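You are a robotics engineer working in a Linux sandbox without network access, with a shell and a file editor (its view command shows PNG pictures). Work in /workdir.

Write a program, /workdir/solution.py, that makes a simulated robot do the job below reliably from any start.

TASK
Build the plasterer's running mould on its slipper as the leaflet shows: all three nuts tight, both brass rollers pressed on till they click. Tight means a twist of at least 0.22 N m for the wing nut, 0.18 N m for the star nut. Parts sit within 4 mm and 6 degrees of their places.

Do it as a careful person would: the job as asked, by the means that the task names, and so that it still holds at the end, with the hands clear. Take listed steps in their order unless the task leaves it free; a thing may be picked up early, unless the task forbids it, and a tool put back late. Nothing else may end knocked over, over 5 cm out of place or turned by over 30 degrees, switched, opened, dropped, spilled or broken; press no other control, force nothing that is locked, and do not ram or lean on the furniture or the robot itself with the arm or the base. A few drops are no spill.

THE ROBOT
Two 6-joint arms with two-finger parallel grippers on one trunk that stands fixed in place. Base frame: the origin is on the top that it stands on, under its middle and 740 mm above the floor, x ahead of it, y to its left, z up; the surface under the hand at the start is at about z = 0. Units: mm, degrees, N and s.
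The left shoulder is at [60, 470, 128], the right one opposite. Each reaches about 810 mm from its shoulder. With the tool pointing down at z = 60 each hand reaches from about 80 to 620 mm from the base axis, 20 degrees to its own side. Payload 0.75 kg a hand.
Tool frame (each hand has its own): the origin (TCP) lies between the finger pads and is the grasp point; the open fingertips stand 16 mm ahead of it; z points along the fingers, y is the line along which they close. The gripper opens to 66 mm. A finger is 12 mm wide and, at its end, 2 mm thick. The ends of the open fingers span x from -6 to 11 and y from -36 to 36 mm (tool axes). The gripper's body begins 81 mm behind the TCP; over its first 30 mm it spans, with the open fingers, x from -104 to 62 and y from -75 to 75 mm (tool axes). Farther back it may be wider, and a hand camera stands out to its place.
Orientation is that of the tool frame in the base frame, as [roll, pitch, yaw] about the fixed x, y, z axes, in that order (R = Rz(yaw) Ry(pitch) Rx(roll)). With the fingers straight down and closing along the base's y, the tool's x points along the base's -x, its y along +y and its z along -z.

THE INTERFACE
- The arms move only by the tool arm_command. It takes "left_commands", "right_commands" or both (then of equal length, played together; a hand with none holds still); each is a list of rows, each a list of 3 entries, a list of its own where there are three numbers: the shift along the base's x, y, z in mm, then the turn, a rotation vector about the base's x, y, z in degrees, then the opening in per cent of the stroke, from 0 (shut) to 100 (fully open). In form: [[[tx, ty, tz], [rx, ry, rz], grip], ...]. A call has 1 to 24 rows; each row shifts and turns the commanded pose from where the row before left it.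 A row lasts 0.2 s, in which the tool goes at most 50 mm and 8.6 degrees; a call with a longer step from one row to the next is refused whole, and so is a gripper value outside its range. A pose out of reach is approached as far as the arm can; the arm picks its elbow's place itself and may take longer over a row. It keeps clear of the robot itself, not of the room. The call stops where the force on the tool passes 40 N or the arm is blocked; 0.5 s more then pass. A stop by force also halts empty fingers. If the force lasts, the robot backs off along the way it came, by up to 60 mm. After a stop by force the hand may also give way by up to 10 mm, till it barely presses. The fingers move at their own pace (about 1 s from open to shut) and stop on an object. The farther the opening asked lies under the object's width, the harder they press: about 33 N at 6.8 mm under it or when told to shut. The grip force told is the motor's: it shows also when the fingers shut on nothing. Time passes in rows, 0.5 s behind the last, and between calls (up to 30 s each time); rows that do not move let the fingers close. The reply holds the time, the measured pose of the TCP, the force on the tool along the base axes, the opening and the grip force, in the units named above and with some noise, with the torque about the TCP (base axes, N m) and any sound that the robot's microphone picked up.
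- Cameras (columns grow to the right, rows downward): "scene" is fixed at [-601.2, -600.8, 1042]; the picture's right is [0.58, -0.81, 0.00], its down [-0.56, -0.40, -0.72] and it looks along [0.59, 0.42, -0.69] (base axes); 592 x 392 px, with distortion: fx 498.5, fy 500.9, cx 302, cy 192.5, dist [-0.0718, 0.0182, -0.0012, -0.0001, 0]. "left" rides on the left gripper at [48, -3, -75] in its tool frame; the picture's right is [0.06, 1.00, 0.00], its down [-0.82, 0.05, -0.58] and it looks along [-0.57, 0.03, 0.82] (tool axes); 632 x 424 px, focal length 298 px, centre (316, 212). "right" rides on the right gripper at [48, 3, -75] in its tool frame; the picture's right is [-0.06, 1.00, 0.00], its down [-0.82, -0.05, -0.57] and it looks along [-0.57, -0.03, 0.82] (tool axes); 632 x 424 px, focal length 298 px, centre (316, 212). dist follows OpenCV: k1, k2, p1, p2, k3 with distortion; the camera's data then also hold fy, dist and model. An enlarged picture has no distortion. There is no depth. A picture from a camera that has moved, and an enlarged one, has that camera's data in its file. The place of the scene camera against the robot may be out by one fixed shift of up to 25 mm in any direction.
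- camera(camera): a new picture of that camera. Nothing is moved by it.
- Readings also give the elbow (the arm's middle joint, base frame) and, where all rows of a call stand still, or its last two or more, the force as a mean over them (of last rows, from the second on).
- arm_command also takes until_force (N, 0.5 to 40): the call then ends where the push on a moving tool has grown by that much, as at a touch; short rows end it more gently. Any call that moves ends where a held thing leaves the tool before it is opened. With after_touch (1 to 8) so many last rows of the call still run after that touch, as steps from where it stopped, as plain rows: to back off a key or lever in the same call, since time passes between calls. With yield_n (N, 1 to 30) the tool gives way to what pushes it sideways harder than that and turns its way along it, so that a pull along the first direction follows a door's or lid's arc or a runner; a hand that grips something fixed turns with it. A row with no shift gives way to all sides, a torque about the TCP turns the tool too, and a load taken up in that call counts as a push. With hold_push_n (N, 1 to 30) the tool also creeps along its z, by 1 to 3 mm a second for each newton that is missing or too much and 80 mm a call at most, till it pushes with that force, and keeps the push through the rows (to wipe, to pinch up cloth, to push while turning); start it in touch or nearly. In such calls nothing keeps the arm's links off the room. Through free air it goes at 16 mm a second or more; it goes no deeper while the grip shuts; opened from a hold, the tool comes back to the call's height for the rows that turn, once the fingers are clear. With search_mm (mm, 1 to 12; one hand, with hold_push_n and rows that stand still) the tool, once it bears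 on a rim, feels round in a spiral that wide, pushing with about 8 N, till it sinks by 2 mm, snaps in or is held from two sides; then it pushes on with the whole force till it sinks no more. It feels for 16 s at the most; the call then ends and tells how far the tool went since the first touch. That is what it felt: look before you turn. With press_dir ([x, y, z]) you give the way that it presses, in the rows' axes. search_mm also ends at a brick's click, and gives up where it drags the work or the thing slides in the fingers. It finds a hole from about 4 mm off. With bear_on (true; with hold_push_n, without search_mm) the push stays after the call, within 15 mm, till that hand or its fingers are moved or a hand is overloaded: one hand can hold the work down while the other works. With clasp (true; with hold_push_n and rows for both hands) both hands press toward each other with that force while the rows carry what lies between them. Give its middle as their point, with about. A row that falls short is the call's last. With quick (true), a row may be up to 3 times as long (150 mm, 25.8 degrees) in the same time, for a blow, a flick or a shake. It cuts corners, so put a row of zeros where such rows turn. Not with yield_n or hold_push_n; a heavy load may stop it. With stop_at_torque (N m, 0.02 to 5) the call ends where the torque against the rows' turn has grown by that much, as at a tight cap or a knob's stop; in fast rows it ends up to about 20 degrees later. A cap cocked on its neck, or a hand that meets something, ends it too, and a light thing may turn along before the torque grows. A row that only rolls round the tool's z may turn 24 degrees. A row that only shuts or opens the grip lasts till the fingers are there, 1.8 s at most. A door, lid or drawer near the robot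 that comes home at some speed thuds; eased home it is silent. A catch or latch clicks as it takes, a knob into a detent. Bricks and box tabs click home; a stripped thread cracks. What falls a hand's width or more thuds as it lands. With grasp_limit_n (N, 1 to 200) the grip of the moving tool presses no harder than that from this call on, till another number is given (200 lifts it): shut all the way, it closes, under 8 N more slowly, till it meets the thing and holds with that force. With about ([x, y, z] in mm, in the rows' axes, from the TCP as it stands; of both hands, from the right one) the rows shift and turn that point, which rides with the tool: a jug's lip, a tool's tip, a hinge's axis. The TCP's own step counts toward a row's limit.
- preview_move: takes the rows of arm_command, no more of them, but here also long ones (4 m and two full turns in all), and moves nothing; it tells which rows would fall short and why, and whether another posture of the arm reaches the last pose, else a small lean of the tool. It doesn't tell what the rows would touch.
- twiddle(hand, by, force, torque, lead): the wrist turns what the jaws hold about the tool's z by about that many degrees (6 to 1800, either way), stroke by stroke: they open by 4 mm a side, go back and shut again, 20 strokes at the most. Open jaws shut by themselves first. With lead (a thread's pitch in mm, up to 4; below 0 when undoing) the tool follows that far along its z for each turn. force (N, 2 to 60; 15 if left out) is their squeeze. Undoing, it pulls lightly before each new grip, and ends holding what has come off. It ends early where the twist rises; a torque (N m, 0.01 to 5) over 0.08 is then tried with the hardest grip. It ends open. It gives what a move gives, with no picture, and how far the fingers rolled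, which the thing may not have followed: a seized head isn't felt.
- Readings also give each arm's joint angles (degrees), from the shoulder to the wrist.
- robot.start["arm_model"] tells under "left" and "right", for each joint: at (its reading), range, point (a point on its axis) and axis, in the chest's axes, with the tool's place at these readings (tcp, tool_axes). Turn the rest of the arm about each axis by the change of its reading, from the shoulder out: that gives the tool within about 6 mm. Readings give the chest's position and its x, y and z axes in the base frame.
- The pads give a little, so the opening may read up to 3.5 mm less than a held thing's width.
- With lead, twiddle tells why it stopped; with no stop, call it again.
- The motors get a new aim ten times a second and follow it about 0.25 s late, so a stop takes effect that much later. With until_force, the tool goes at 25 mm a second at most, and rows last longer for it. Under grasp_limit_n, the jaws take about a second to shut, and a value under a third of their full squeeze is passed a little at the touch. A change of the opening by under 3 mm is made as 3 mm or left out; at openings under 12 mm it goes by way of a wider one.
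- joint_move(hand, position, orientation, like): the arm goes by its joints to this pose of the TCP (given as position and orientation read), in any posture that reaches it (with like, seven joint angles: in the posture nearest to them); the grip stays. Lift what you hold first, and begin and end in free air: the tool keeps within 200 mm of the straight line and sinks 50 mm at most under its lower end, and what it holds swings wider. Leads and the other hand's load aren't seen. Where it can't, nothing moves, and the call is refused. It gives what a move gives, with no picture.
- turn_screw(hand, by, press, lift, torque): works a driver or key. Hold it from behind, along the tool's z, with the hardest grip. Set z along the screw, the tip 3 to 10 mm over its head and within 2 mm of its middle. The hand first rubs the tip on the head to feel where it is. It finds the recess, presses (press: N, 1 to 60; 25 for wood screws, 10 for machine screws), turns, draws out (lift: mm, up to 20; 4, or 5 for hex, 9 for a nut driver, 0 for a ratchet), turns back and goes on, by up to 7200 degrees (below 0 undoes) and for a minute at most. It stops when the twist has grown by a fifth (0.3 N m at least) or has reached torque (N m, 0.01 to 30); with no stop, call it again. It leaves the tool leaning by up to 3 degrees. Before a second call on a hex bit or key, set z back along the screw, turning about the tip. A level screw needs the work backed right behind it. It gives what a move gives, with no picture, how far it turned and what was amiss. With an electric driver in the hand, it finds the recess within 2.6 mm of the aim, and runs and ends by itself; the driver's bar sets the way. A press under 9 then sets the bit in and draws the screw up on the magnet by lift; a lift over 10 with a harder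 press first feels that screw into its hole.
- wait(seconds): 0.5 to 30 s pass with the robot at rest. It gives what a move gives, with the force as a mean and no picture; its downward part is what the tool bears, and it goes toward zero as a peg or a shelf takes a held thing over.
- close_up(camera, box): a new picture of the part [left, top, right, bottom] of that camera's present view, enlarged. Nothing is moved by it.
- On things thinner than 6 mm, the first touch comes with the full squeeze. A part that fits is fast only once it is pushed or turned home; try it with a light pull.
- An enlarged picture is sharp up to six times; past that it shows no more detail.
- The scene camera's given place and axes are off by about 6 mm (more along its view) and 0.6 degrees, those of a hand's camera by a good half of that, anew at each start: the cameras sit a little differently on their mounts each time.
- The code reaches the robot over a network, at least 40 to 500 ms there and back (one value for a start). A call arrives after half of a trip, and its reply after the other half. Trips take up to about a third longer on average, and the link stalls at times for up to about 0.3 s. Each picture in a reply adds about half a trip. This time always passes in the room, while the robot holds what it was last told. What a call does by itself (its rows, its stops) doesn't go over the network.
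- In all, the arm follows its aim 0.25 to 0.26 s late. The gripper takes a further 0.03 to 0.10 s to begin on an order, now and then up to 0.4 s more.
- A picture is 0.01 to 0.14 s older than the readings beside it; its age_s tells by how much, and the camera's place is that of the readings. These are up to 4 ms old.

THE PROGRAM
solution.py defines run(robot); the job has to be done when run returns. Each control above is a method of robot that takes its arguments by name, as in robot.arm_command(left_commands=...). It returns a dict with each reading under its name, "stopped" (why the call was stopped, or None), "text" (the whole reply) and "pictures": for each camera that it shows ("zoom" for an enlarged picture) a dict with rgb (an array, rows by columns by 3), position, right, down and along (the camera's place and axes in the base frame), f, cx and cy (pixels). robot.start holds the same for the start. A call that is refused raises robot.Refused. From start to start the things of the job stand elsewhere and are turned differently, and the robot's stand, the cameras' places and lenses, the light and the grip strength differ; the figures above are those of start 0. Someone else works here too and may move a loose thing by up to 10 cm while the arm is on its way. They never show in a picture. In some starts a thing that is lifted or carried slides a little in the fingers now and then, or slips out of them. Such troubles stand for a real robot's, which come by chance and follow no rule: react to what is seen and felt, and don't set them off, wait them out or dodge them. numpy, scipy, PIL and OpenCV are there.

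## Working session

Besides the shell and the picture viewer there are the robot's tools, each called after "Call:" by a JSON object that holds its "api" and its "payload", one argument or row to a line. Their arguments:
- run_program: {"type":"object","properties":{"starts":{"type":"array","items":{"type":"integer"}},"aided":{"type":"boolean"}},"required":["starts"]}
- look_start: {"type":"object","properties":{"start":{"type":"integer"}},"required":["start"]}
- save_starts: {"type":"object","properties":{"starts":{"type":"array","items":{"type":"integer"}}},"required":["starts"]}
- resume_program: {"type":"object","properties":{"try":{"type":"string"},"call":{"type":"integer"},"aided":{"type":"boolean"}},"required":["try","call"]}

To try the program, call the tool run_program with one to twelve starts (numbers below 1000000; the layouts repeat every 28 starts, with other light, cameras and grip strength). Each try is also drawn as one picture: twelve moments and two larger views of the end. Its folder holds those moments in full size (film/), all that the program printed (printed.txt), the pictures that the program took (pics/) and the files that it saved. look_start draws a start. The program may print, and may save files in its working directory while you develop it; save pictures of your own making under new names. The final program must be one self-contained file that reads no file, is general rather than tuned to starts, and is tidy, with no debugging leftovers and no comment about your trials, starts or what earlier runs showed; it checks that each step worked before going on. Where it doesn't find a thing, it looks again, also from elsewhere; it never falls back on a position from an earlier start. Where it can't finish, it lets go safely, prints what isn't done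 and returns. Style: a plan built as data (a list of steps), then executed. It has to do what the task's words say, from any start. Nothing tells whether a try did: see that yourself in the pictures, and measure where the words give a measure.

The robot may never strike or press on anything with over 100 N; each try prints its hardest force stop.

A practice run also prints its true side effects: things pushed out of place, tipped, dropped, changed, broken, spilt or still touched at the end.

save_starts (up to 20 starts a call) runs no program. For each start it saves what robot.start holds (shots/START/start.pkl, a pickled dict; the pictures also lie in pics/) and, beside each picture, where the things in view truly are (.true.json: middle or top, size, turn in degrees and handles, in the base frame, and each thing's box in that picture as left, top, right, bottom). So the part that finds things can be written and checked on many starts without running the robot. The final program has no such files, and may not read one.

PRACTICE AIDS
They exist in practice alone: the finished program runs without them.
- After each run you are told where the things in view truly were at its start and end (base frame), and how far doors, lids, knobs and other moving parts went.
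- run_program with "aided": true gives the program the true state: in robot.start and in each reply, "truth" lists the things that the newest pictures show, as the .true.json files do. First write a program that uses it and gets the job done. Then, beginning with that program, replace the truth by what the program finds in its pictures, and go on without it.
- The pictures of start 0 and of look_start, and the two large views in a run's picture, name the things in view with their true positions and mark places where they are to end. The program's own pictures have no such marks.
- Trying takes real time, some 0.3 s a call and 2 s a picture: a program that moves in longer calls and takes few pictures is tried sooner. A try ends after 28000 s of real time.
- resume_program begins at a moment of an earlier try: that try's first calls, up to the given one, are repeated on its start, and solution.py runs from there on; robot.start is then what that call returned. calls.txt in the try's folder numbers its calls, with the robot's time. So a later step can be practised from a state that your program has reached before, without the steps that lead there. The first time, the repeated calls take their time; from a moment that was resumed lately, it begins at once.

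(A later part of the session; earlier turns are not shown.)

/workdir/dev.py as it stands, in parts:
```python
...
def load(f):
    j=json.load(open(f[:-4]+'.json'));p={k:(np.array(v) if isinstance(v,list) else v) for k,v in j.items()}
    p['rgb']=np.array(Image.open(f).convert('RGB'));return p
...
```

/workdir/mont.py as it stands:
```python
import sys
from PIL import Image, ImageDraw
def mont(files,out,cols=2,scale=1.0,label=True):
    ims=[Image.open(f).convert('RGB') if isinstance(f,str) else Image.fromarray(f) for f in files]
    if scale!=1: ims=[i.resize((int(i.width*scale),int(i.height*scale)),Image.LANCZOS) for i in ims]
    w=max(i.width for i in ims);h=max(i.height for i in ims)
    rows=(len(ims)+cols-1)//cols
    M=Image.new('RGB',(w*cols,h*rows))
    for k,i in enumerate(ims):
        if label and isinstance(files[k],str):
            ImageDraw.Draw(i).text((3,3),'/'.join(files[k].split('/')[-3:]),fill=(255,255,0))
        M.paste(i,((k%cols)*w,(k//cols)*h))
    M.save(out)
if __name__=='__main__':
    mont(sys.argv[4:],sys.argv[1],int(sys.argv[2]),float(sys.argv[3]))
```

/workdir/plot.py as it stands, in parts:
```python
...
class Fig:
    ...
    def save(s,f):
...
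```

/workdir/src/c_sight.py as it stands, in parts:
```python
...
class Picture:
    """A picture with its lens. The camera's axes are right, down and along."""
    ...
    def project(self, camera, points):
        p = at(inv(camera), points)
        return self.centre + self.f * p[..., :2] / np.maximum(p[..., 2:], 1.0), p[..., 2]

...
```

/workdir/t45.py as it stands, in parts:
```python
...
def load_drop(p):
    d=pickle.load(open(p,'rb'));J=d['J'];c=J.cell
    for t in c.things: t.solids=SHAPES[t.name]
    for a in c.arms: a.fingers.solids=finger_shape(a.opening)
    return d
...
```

```bash
cd /workdir && cat t50.py && cat exp6.py && cat devhooks.py && cat drops.py && cat mk.sh && cat t45.py && cat dry.py
```

```text
exec(open('t49.py').read().split("if __name__=='__main__':\n    tiles")[0])
import time
def log(*a):
    if V: print(*a)
idx=pickle.load(open('dropidx.pkl','rb'));kinds=sys.argv[2:];part,n=map(int,sys.argv[1].split('/'))
idx=[e for e in idx if (not kinds or e[1].split()[0] in kinds or e[0][-8:-4] in kinds) and (e[2] or e[1] not in SYMMETRY)]
os.makedirs('v/d',exist_ok=True)
for p,kind,zoom,t in idx[part::n]:
    d=load_drop(p);J=d['J'];c=J.cell;arm=getattr(c,d['side']);pic=Picture(d['raw']);th=c.things[d['k']]
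    for b in c.belief.members: b.upset=False
    th.upset=True;J.scout.tried=[];t0=time.time();J.scout.spot(pic,arm,th)
    tr=sorted(J.scout.tried,key=lambda x:-x[0]);mid=(SKINS[kind].min(0)+SKINS[kind].max(0))/2
    def desc(x):
        T=x[2]@nudge(x[4].step);return 'q%.2f p%d t%.0f d%.0f'%(x[0],x[3],tilt_of(T),norm(at(T,mid)-t['centre']))
    riv=[x for x in tr if norm((x[2]@nudge(x[4].step))[:3,2]-(tr[0][2]@nudge(tr[0][4].step))[:3,2])>.6][:1] if tr else []
    name=p.split('start')[1].replace('/drop_','_')[:-4]
    print('%-8s %-9s t%3d'%(kind,name,t['tilt']),'FOUND' if th.known else '-----',*map(desc,tr[:1]),'|',*map(desc,riv),'%.0fs'%(time.time()-t0),flush=True)
    im=pic.rgb.copy()
    if tr: im=overlay(pic,arm.camera.pose,(th.solids,tr[0][2]@nudge(tr[0][4].step)),c.backdrop(arm,th))
    px,dep=pic.project(arm.camera.pose,np.array(t['centre'],float));r=int(pic.f/dep*(32 if kind in SYMMETRY else 105))
    im=cv2.resize(cv2.getRectSubPix(im,(2*r,2*r),tuple(map(float,px.clip(0,pic.size-1)))),(200,200),interpolation=cv2.INTER_AREA)
    cv2.putText(im,'%s %s'%(name,'F' if th.known else '-'),(2,12),0,.42,(255,0,0),1);Image.fromarray(im).save('v/d/%s_%s.png'%(kind[:4],name))
def run(robot):
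    robot=Counted(robot);t0=time.time()
    if robot.start['time']>0:
        def far(p):
            c=pickle.load(open(p,'rb'))[0].cell
            return sum(norm((a.read-reading(robot.start,a.side))[:3,3]) for a in c.arms)
        J=restore(robot,min(open('/workdir/resume.txt').read().split(),key=far))
    else:
        J=Job(Cell(robot));J.n=0
    try:
        stop=J.n+1 if robot.start['time']>0 and os.path.exists('/workdir/one.txt') else len(PLAN)
        while J.n<stop:
            log('STEP',J.n,*PLAN[J.n],'real %.0f'%(time.time()-t0))
            if not J.attempt(*PLAN[J.n]): print('FAILED',PLAN[J.n]);break
            J.n+=1;J.memo={};checkpoint(J,J.n)
    except Exception: log(traceback.format_exc());print(traceback.format_exc()[-400:])
    finish();print('step',J.n,'real %.0f'%(time.time()-t0),'sim %.0f'%STATE['time'])


# ================================================================ development only
import pickle, time, sys, os, traceback
from PIL import Image
np.set_printoptions(precision=2, suppress=True, linewidth=200)
LOGF = open('log.txt', 'w')
STATE = dict(calls=0, pic=0, time=0.0, truth=None, fits=[])
def log(*a):
    print('[%d %.0fs]' % (STATE['calls'], STATE['time']), *a, file=LOGF, flush=True)
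class Counted:
    def __init__(s, r): s.r = r; s.start = r.start; s.Refused = r.Refused
    def __getattr__(s, n):
        f = getattr(s.r, n)
        def g(**k):
            STATE['calls'] += 1
            t0 = time.time(); r = f(**k); STATE['in_' + n] = STATE.get('in_' + n, 0) + time.time() - t0; STATE['time'] = r.get('time', STATE['time'])
            if r.get('truth'): STATE['truth'] = r['truth']
            if r.get('pictures'): STATE['pic'] = STATE['calls']; STATE['raw'] = list(r['pictures'].values())[0]
            extra = {a: b for a, b in k.items() if 'commands' not in a}
            if n not in ('camera', 'close_up', 'preview_move'):
                lines = [l for l in r['text'].split('\n') if l and not l.startswith(('left_', 'right_', 'left joints', 'right joints', 'time', 'chest', 'truth', 'stops so far', 'stopped in'))]
                if r['stopped'] or lines or (extra and n != 'wait'): log(n, extra, 'stopped:', r['stopped'], ' | '.join(lines)[:400])
            if n == 'preview_move' and 'short' in r['text']: log('preview', r['text'][:60])
            return r
        return g
_measure = Cell.measure
def measure(self, picture, arm, thing, *a, **k):
    found, spread = _measure(self, picture, arm, thing, *a, **k)
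    if found is not None and not k:
        log('  fit', STATE['pic'], arm.side, thing.name, 'q %.2f n %d' % (found.quality, found.count), 'step', found.step, 'sd', np.sqrt(np.diag(spread)))
        others = self.around(arm, thing) + ([] if thing is arm.fingers else [arm.fingers.shape])
        T = thing.pose @ nudge(found.step)
        o = Outline(picture, arm.camera.pose, (thing.solids, T), others, 5)
        os.makedirs('ov', exist_ok=True)
        if not hasattr(picture, 'ov'): picture.ov = picture.rgb.copy()
        if len(o.points):
            off, w = find_edges(picture, o, 3)
            for p, a, b in zip(o.pixels, off, w):
                cv2.circle(picture.ov, tuple(int(v) for v in np.round(p * 8)), 7, (0, 255, 255) if b > .25 and abs(a) < 1.2 else (255, 0, 255), -1, cv2.LINE_AA, 3)
        Image.fromarray(picture.ov).save('ov/%04d_%s.jpg' % (STATE['pic'], arm.side), quality=88)
        STATE['fits'].append(dict(pic=STATE['pic'], side=arm.side, kind=thing.name, T=T, cam=arm.camera.pose, q=found.quality, opening=arm.opening, tool=arm.pose,
                                  others=[(t.name, t.pose) for t in self.things if t.known and t is not thing], arm2=(self.other(arm).opening, self.other(arm).links(self.other(arm).q))))
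    return found, spread
Cell.measure = measure
_follow = Arm.follow
def follow(self, path, pace=30.0, free=True, **o):
    q0, a0, sag = self.q.copy(), self.aim.copy(), self.doubt.copy()
    r = _follow(self, path, pace, free, **o)
    STATE.setdefault('moves', []).append(dict(call=STATE['calls'], side=self.side, q0=q0, a0=a0, sag=sag, path=np.array(path), aim=self.aim.copy(), q=self.q.copy(), free=free, load=self.load and self.load.name, stopped=r['stopped'], force=r[self.side + '_force']))
    return r
Arm.follow = follow
def from_truth(cell, truth):
    used = []
    def place(kind, T, sd=(3, 3, .1, .05, .05, 1.5)):
        t = [t for t in cell.all(kind) if t not in used][0]; used.append(t); t.put(None, T, sd)
    place('tray', flat(40, -300), (1, 1, .1, .05, .05, .3)); place('socket', flat(215, 195, 22), (1, 1, .1, .05, .05, .3)); place('hanger', flat(175, 315, 14), (1, 1, .1, .05, .05, .3))
    place('stock', flat(215, 195, 22), (1, 1, .5, .5, .3, .5)); place('template', flat(175, 315, 14), (1, 1, .5, .5, .5, 1))
    for t in truth:
        n = t['name']; x, y, z = t['centre']; h = t['yaw'] + 90
        for kind in ('slipper', 'brace', 'roller', 'leaflet'):
            if kind in n: place(kind, flat(x, y, 0, h), (1, 1, .1, .05, .05, .7))
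        if 'star' in n: place('star nut', flat(x, y, 0, h), (1, 1, .1, .05, .05, 3))
        if 'wing' in n: place('wing nut', flat(x, y, 8, h), (1, 1, .1, .05, .05, 2))
        if 'washer' in n:
            peg = np.array([12, -260 if y > -300 else -340]); d = unit(np.r_[peg - (x, y), 0.])
            place('washer', pose((x, y, z - .5), turn(np.cross(d, Z) * t['tilt'])) @ pose((0, 0, -2.5)), (1, 1, .5, .05 + t['tilt'] / 8, .05 + t['tilt'] / 8, .1))
def checkpoint(obj, name):
    cell = obj if isinstance(obj, Cell) else obj.cell
    r = cell.robot; cell.robot = None
    pickle.dump((obj, STATE['calls']), open('ck_%04d.pkl' % STATE['calls'], 'wb')); cell.robot = r
    log('CHECKPOINT', name)
def restore(robot, path):
    obj, STATE['calls'] = pickle.load(open(path, 'rb'))
    cell = obj if isinstance(obj, Cell) else obj.cell
    cell.robot = robot
    for t in cell.things: t.solids = SHAPES[t.name]
    for t in cell.belief.members:
        if 'known' in t.__dict__: t.placed = t.__dict__.pop('known')
    for a in cell.arms: a.fingers.solids = finger_shape(a.opening)
    return obj
def finish():
    log({k: round(v) for k, v in STATE.items() if k.startswith('in_')}, 'cpu', round(time.process_time()))
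    pickle.dump(STATE['fits'], open('fits.pkl', 'wb')); pickle.dump(STATE.get('moves'), open('moves.pkl', 'wb'))
_m = sys.modules['devmod'] = type(sys)('devmod')
for _k, _v in list(globals().items()):
    if isinstance(_v, type) and _v.__module__ == __name__: _v.__module__ = 'devmod'; setattr(_m, _k, _v)
# dev: let go of a load part of the way through its next carrying move
DROP = dict(on=False, rng=np.random.default_rng(int(time.time() * 1000) % 100000))
_send = Arm.send
def send(self, rows, **o):
    if DROP['on'] and self.load is not None and len(rows) >= 9 and DROP.get('travel'):
        DROP['on'] = False
        rows = rows[:int(DROP['rng'].uniform(.35, .9) * min(len(rows), 24)) + 2]
        a, b = float(np.clip(100 * self.grip / OPEN, 0, 100)), float(min(100, 100 * (self.opening + 10) / OPEN))
        self.cell.call('arm_command', **{self.side + '_commands': [[[float(v) for v in s], [float(v) for v in r], a if k < len(rows) - 3 else b] for k, (s, r) in enumerate(rows)]})
        for arm in [self]: arm.aim, arm.doubt = arm.q + give(arm.q)[0], np.full(6, 0.5)
        self.grip = self.opening + 10
        thing, self.load = self.load, None
        log('DROPPED', thing.name, step_of(thing.pose))
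        raise Trouble("the %s slipped out of the fingers" % thing.name, thing)
    return _send(self, rows, **o)
Arm.send = send
_travel = Cell.travel
def travel(self, arm, T):
    DROP['travel'] = True
    try: _travel(self, arm, T)
    finally: DROP['travel'] = False
Cell.travel = travel
#!/bin/bash
# mk.sh [extra files]: build solution.py from the parts
cd /workdir; cat src/*.py "$@" > solution.py; python3 -m py_compile solution.py && python3 -m pyflakes solution.py 2>/dev/null | head
src=open('dry.py').read();exec(src[:src.rindex("if __name__")].replace("print=lambda","_pp=lambda"))
import collections
def load_drop(p):
    d=pickle.load(open(p,'rb'));J=d['J'];c=J.cell
    for t in c.things: t.solids=SHAPES[t.name]
    for a in c.arms: a.fingers.solids=finger_shape(a.opening)
    return d
if __name__=='__main__':
  for run in ('68','90','112','119'):
    d=load_drop(sorted(glob.glob('runs/036_start%s/drop*'%run))[0]);J=d['J'];c=J.cell;arm=c.right
    w=c.all('washer')[0];tray=c.one('tray');w.put(None,tray.pose@pose(PEGS[1]),np.zeros(6));c.all('washer')[1].placed=False
    for t in c.all('wing nut'):
        if t.pose[1,3]<-300: t.placed=False
    print(run,'errors',arm.errors.round(1),'washer',w.pose[:3,3],'read',forward(arm.shoulder,arm.joints(pose(w.pose[:3,3],downward(80,35))))[0][:3,3])
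    obs=J.obstacles(w,8.);rows=[]
    r=np.random.default_rng(0)
    for k in range(6000):
        h,l,ro=r.uniform((0,-62,-35),(360,62,35));g=grips((0,0,5.6),21.5,[h],[l],rolls=[ro],stays=.8)[0];T=w.pose@g.pose;q=arm.joints(T)
        if joint_room(q)<.5: continue
        op=span(arm,'washer',w.pose,g)+4;sp=arm.spare(q,op)
        if sp<0: continue
        cr=J.crowding(arm,T,op,w,8.)
        if cr<np.inf: rows.append((round(margin(forward(sh,q)[0],op),1),round(sp,1),round(h),round(l),round(ro),round(op,1),round(cr,1),round(J.strain(arm,T),1),q.round()))
    for x in sorted(rows,key=lambda r:-r[0])[:10]: print('  ',*x)
# dry run of the plan with an ideal robot and no pictures: dry.py layout... (>=100: random layouts)
exec(open('off.py').read())
import time,traceback,copy
src=open('/workdir/devhooks.py').read();exec(src[src.index('def from_truth'):src.index('def checkpoint')],globals())
V=os.environ.get('V')
def log(*a):
    if V or a[0] in('move','shift','drag','TROUBLE','press','window'):
        if a[0]=='move': OUT.append('%s %.1f'%(a[1][:4],a[3]))
        elif a[0]=='shift': OUT.append('[%s %s>%d,%d,%d %.1f]'%(a[1][0],a[2][:4],*a[3],a[5]))
        elif a[0]=='drag': OUT.append('[DRAG %d,%d>%d,%d>%d,%d %.0f %.1f]'%(*a[1][:2],*a[2][:2],*a[3][:2],a[4],a[5]))
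        elif a[0]=='TROUBLE': OUT.append('!!%s'%a[1])
        elif a[0]=='press': OUT.append('press %.1f'%a[1][0])
        elif a[0]=='window': OUT.append('w%d'%(a[2]-a[1]))
        if V: print(*a)
class Refused(Exception): pass
LIM=float(os.environ.get('LIM',5.5))
_s=open('t33.py').read();exec(_s[_s.index('Ts,op='):_s.index("if __name__")].replace(';print((al/np.diag(Ki)).std())',''))
NP=[0]
def reaches(s,a,T,m=1.5):
    q=a.joints(T);sp=a.spare(q,a.opening)
    if sp>16.5+m: return True
    NP[0]+=1
    if a.side=='right':
        U=forward(sh,q)[0];f,r=feat(U,a.opening);k=np.exp(-((F-f)**2).sum(-1)/2/l**2)*400
        if np.sqrt(max(400-k@Ki@k,0))<6 and U[2,3]<45: return margin(U,a.opening)>m
    return sp>LIM+m-1.5
Cell.reaches=reaches
Cell.look=lambda s,arm,things,points=None,slacks={}: {t:True for t in things if t.known}
Cell.fit=lambda *a,**k: True
Scout.find=lambda *a,**k: None
Scout.survey=lambda s: [s.cell.park(a) for a in s.cell.arms]
def follow(s,path,pace=30,free=True,**o):
    s.q=np.array(path[-1]);s.aim=s.q.copy();s.read=forward(s.shoulder,s.q)[0];return {'stopped':None,'text':'snap',s.side+'_force':[0,0,0]}
Arm.follow=follow
Arm.pause=lambda s,*a,**k: {'stopped':None,'text':'',s.side+'_torque':[0,0,.6]}
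def set_grip(s,w,**k):
    s.grip=w;s.opening=w or getattr(s,'expect',0);s.expect=0;s.fingers.solids=finger_shape(s.opening)
Arm.set_grip=set_grip
def roll(s,by,rate=0,**k):
    s.follow([s.q+np.eye(6)[5]*(2 if k else by)]);return dict(stopped=True)
Arm.roll=roll
_ap=Hands.approach
def ap(s,arm,thing,local,opening):
    _ap(s,arm,thing,local,opening);arm.expect=[g.width for g in GRIPS[thing.name] if g.pose is local][0] if opening else 0
Hands.approach=ap
_t=Job.tighten
def tighten(s,kind,arm):
    n=s.fitted[kind,arm.sign];n.local[2,3]=THREADS[kind].bottom;_t(s,kind,arm)
Job.tighten=tighten
TR=[json.load(open(f'/workdir/shots/{s}/pics/000_scene.true.json'))['things'] for s in range(14)]
for s in range(14):
    for k in ('left','right'):
        for t in json.load(open(f'/workdir/shots/{s}/pics/000_{k}.true.json'))['things']:
            if not any(u['name']==t['name'] and u['centre']==t['centre'] for u in TR[s]): TR[s].append(t)
    if sum('washer' in t['name'] for t in TR[s])<2: TR[s].append(dict(name='washer',centre=[12,-340,21],yaw=0,tilt=0))
print=lambda *a,_p=print,**k: None if len(a)==1 and not V else _p(*a,**k)
def layout(s):
    class Rb: start=pickle.load(open(f'/workdir/shots/0/start.pkl','rb'))
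    Rb.Refused=Refused
    r=np.random.default_rng(s)
    while True:
        c=Cell(Rb)
        if s<100: from_truth(c,TR[s]);return c
        d=[]
        for names in (('slipper',),('leaflet',),('brace',),('washer',),('wing',),('roller',),('star',)):
            d+=[copy.deepcopy(t) for t in TR[r.integers(14)] if any(n in t['name'] for n in names)]
        for t in d:
            if 'washer' in t['name']:
                if t['centre'][2]<20:
                    peg=np.array([12,-260 if t['centre'][1]>-300 else -340]);v=np.array(t['centre'][:2])-peg;a=r.uniform(0,6.28)
                    if norm(v)<24: t['centre'][:2]=list(peg+norm(v)*np.array([np.cos(a),np.sin(a)]))
            elif 'leaflet' not in t['name'] and 'slipper' not in t['name']:
                t['centre'][:2]=list(np.array(t['centre'][:2])+r.normal(size=2)*(4 if 'wing' in t['name'] else 12));t['yaw']+=r.normal()*8
        from_truth(c,d)
        ok=all(gaps(at(t.pose,SKINS[t.name])+Z*.5*0,[u.shape for u in c.things if u.known and u is not t and (u.name!='tray' or t.name not in MIRRORING)]+[TRUNK],10).min()>(1 if t.name in MIRRORING else 8)
               for t in c.things if t.known and t.name in PAIRED+('star nut','slipper'))
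        if ok: return c
if __name__=='__main__':
  for s in map(int,sys.argv[1:]):
    NP[0]=0;OUT=[];t0=time.time();c=layout(s);J=Job(c)
    for t in c.things:
        if not t.known: OUT.append('nt:'+t.name)
    try:
        for n,step in enumerate(PLAN):
            if V: print('STEP',step)
            if not J.attempt(*step): OUT.append('FAILED %s'%(step,));break
    except Exception: OUT.append(traceback.format_exc())
    print(s,'%.0fs'%(time.time()-t0),'np',NP[0],' '.join(OUT),flush=True)
```

```bash
cd /workdir; ls v/d | wc -l; ls v/d | head -100; ls runs | tail -30
```

```text
46
roll_112_0771.png
roll_112_0775.png
roll_112_0798.png
roll_112_0802.png
roll_114_0373.png
roll_114_0377.png
roll_114_0422.png
roll_114_0426.png
roll_115_0486.png
roll_115_0490.png
roll_116_0660.png
roll_116_0664.png
roll_116_0685.png
roll_116_0689.png
roll_117_0443.png
roll_117_0447.png
roll_119_0731.png
roll_119_0735.png
roll_119_0755.png
roll_119_0759.png
roll_120_0360.png
roll_120_0364.png
roll_120_0386.png
roll_120_0390.png
roll_90_1119.png
roll_90_1123.png
roll_90_1146.png
roll_90_1150.png
star_112_0745.png
star_112_0749.png
star_113_0372.png
star_113_0376.png
star_114_0347.png
star_114_0351.png
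star_115_0399.png
star_115_0403.png
star_116_0634.png
star_116_0638.png
star_117_0416.png
star_117_0420.png
star_119_0706.png
star_119_0710.png
star_120_0335.png
star_120_0339.png
star_90_1093.png
star_90_1097.png
031_start59
031_start60
031_start61
031_start62
031_start63
032_start0
033_start62
034_start57
035_start64
035_start65
035_start66
035_start67
035_start68
035_start69
035_start84
035_start85
035_start87
035_start88
035_start90
035_start91
036_start112
036_start113
036_start114
036_start115
036_start116
036_start117
036_start119
036_start120
036_start68
036_start90
```

```bash
cd /workdir && python3 mont.py v/m.png 6 1.2 v/d/star_*.png && cat t49.py && cat off.py
```

```text
exec(open('t45.py').read().split("if __name__=='__main__':\n  for run in ('68'")[0])
def nearest(d):
    th=d['J'].cell.things[d['k']];ts=[t for t in d['truth'] or [] if d['kind'] in t['name']]
    known=[u.pose[:3,3] for u in d['J'].cell.all(d['kind']) if u.known]
    ts=[t for t in ts if all(norm((np.array(t['centre'])-p)[:2])>12 for p in known)]
    return min(ts,key=lambda t:norm((np.array(t['centre'])-th.pose[:3,3])[:2])) if ts else None
if __name__=='__main__':
    tiles=collections.defaultdict(list);idx=[]
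    for p in sorted(glob.glob('runs/036*/drop*')):
        d=load_drop(p);t=nearest(d);arm=getattr(d['J'].cell,d['side']);pic=Picture(d['raw'])
        idx.append((p,d['kind'],d['zoom'],t))
        if t is None or (d['kind'] in SYMMETRY and not d['zoom']): continue
        px,dep=pic.project(arm.camera.pose,np.array(t['centre'],float));r=int(pic.f/dep*(32 if d['kind'] in SYMMETRY else 105))
        if not pic.holds(px): continue
        im=cv2.resize(cv2.getRectSubPix(pic.rgb,(2*r,2*r),tuple(map(float,px))),(160,160),interpolation=cv2.INTER_AREA)
        cv2.putText(im,'%s/%s t%d'%(p.split('start')[1].split('/')[0],p[-7:-4],t['tilt']),(2,12),0,.42,(255,0,0),1)
        if t['tilt']>10 or d['kind']=='stock': tiles[d['kind'] in SYMMETRY].append((d['kind'],im))
    pickle.dump(idx,open('dropidx.pkl','wb'))
    for k,v in tiles.items():
        v=[im for _,im in sorted(v,key=lambda x:x[0])];v+=[v[0]*0]*(-len(v)%10)
        Image.fromarray(np.vstack([np.hstack(v[i:i+10]) for i in range(0,len(v),10)])).save('m%d.png'%(k+1))
    print(len(idx),sum(t is None for *_,t in idx))
# offline helpers: exec(open('off.py').read())
import os,glob,json,pickle,sys
os.environ['OMP_NUM_THREADS']='1'
exec(''.join(open(f).read() for f in sorted(glob.glob('/workdir/src/*.py'))))
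from PIL import Image
np.set_printoptions(precision=2, suppress=True, linewidth=200)
rng=np.random.default_rng(0)
def load_pic(path):
    d=json.load(open(path[:-4]+'.json'));d['rgb']=np.array(Image.open(path).convert('RGB'));return Picture(d)
def run_pics(run):
    calls=[int(l.split()[0]) for l in open(run+'/calls.txt') if l.split()[-1] in('camera','close_up')]
    files=[f for f in sorted(glob.glob(run+'/pics/*.png'),key=lambda f:int(os.path.basename(f).split('_')[0])) if not os.path.basename(f).startswith('000')]
    return dict(zip(calls[-len(files):],files))
def others_of(f):
    op,links=f['arm2']
    return [(SHAPES[n],T) for n,T in f['others']]+[(finger_shape(op),links[0]),(HAND,links[0]),(LINK,links[1]),(LINK,links[2]),TRUNK,(finger_shape(f['opening']),f['tool'])]
def overlay(pic,cam,body,others,im=None):
    im=pic.rgb.copy() if im is None else im
    o=Outline(pic,cam,body,others,5)
    if len(o.points):
        off,w=find_edges(pic,o,3)
        for p,a,b in zip(o.pixels,off,w): cv2.circle(im,tuple(int(v) for v in np.round(p*8)),7,(0,255,255) if b>.25 and abs(a)<1.2 else (255,0,255),-1,cv2.LINE_AA,3)
    return im
_m = sys.modules['devmod'] = type(sys)('devmod')
for _k, _v in list(globals().items()):
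    if isinstance(_v, type) and _v.__module__ == __name__: setattr(_m, _k, _v)
def log(*a): print(*a)
def load_ck(path):
    obj,n=pickle.load(open(path,'rb'));cell=obj if isinstance(obj,Cell) else obj.cell
    for t in cell.things: t.solids=SHAPES[t.name]
    for a in cell.arms: a.fingers.solids = finger_shape(a.opening)
    return obj
Cell.reaches=lambda s,a,T: True
def truth_cell(s):
    class Rb: start=pickle.load(open(f'/workdir/shots/{s}/start.pkl','rb'))
    c=Cell(Rb);d=json.load(open(f'/workdir/shots/{s}/pics/000_scene.true.json'))['things']
    src=open('/workdir/devhooks.py').read();exec(src[src.index('def from_truth'):src.index('def checkpoint')],globals());from_truth(c,d);return c
```

View /workdir/v/m.png

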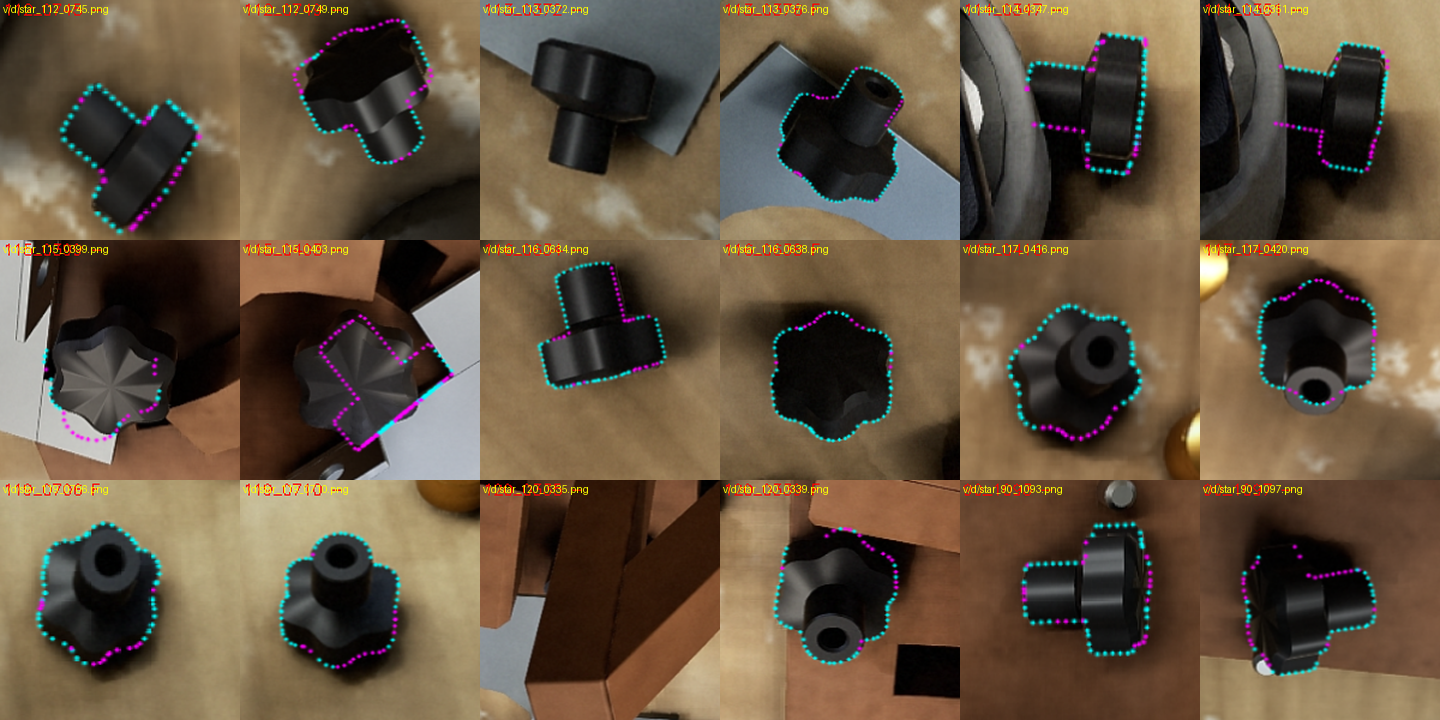

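```bash
cd /workdir && cat sf.py | head -60; cat > t51.py <<'E'
exec(open('t49.py').read().split("if __name__=='__main__':\n    tiles")[0])
idx=pickle.load(open('dropidx.pkl','rb'))
tiles=[]
for p,kind,zoom,t in idx:
    name=p.split('start')[1].replace('/drop_','_')[:-4]
    if name in sys.argv[1:]:
        d=load_drop(p);arm=getattr(d['J'].cell,d['side']);pic=Picture(d['raw'])
        px,dep=pic.project(arm.camera.pose,np.array(t['centre'],float));r=int(pic.f/dep*28)
        im=cv2.resize(cv2.getRectSubPix(pic.rgb,(2*r,2*r),tuple(map(float,px))),(470,470),interpolation=cv2.INTER_CUBIC)
        im=(255*(im/255.)**.6).astype(np.uint8);tiles.append(im);print(name,r,t)
tiles+=[tiles[0]*0]*(-len(tiles)%3)
Image.fromarray(np.vstack([np.hstack(tiles[i:i+3]) for i in range(0,len(tiles),3)])).save('v/m.png')
E
python3 t51.py 113_0372 116_0634 90_1093 112_0749 114_0347 117_0420
```

```text
# sf.py kind fn 'params' runs... : coordinate search on shape parameters
exec(open('off.py').read())
import inspect
kind,fn,names=sys.argv[1],globals()[sys.argv[2]],sys.argv[3].split()
par={k:v.default for k,v in inspect.signature(fn).parameters.items()};D=[]
for run in sys.argv[4:]:
    run='runs/'+run;F=pickle.load(open(run+'/fits.pkl','rb'));P=run_pics(run);seen=set()
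    for f in F[::-1]:
        if f['kind']==kind and f['pic'] in P and f['pic'] not in seen and f['q']>.45:
            seen.add(f['pic']);pic=load_pic(P[f['pic']])
            if pic.f/norm(f['T'][:3,3]-f['cam'][:3,3])>2.5: D.append((f,pic,others_of(f)))
D=D[::max(1,len(D)//12)]
def score(par,show=False):
    sh=fn(**par);out=[];zs=[];ims=[]
    for f,pic,o in D:
        m=match(pic,f['cam'],(sh,f['T']),o,np.diag(np.square([.3,.3,.3,.2,.2,.3]))+np.outer(*[np.r_[unit(at(inv(f['T']),f['cam'][:3,3]))*1.0,0,0,0]]*2),np.random.default_rng(0))
        if m is None: continue
        T=f['T']@nudge(m.step);e=Outline(pic,f['cam'],(sh,T),o,3);off,w=find_edges(pic,e,5);sc=pic.f/np.median(e.depth)
        out.append((np.mean(np.minimum(w,.6)/.6*np.exp(-(off/sc/.3)**2)),m.quality,m.step[2]))
        if show:
            c=pic.project(f['cam'],at(T,np.mean([s.middle for s in sh],0)))[0];k=5/sc;ims.append(cv2.warpAffine(overlay(pic,f['cam'],(sh,T),o),np.array([[k,0,125-k*c[0]],[0,k,125-k*c[1]]]),(250,250)))
    if show: ims=(ims+[0*ims[0]]*10)[:10];Image.fromarray(np.vstack([np.hstack(ims[:5]),np.hstack(ims[5:])])).save('v/a.png')
    return np.mean(out,0)
best=score(par);print(len(D),best)
for d in (.8,.4,.2):
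    for n in names:
        for sg in (1,-1):
            for _ in range(3):
                p={**par,n:round(par[n]+sg*d,2)};s=score(p)
                if s[0]>best[0]+.002: best,par=s,p
                else: break
    print(best,{n:par[n] for n in names},flush=True)
score(par,True)
112_0749 85 {'name': 'star nut', 'centre': [69.0, 62.0, 15.0], 'size': [34.0, 29.0, 29.0], 'yaw': 129.0, 'tilt': 90, 'foot_top_z': [0.0, 29.0]}
113_0372 75 {'name': 'star nut', 'centre': [103.0, 193.0, 17.0], 'size': [34.0, 29.0, 29.0], 'yaw': -160.0, 'tilt': 90, 'foot_top_z': [-5.0, 39.0]}
114_0347 67 {'name': 'star nut', 'centre': [-4.0, 62.0, 17.0], 'size': [34.0, 29.0, 29.0], 'yaw': 170.0, 'tilt': 94, 'foot_top_z': [-6.0, 39.0]}
116_0634 94 {'name': 'star nut', 'centre': [318.0, 142.0, 13.0], 'size': [34.0, 29.0, 29.0], 'yaw': 95.0, 'tilt': 68, 'foot_top_z': [-13.0, 39.0]}
117_0420 84 {'name': 'star nut', 'centre': [84.0, 82.0, 15.0], 'size': [34.0, 29.0, 29.0], 'yaw': -131.0, 'tilt': 180, 'foot_top_z': [0.0, 29.0]}
90_1093 69 {'name': 'star nut', 'centre': [192.0, 102.0, 35.0], 'size': [34.0, 29.0, 29.0], 'yaw': -4.0, 'tilt': 67, 'foot_top_z': [15.0, 54.0]}
```

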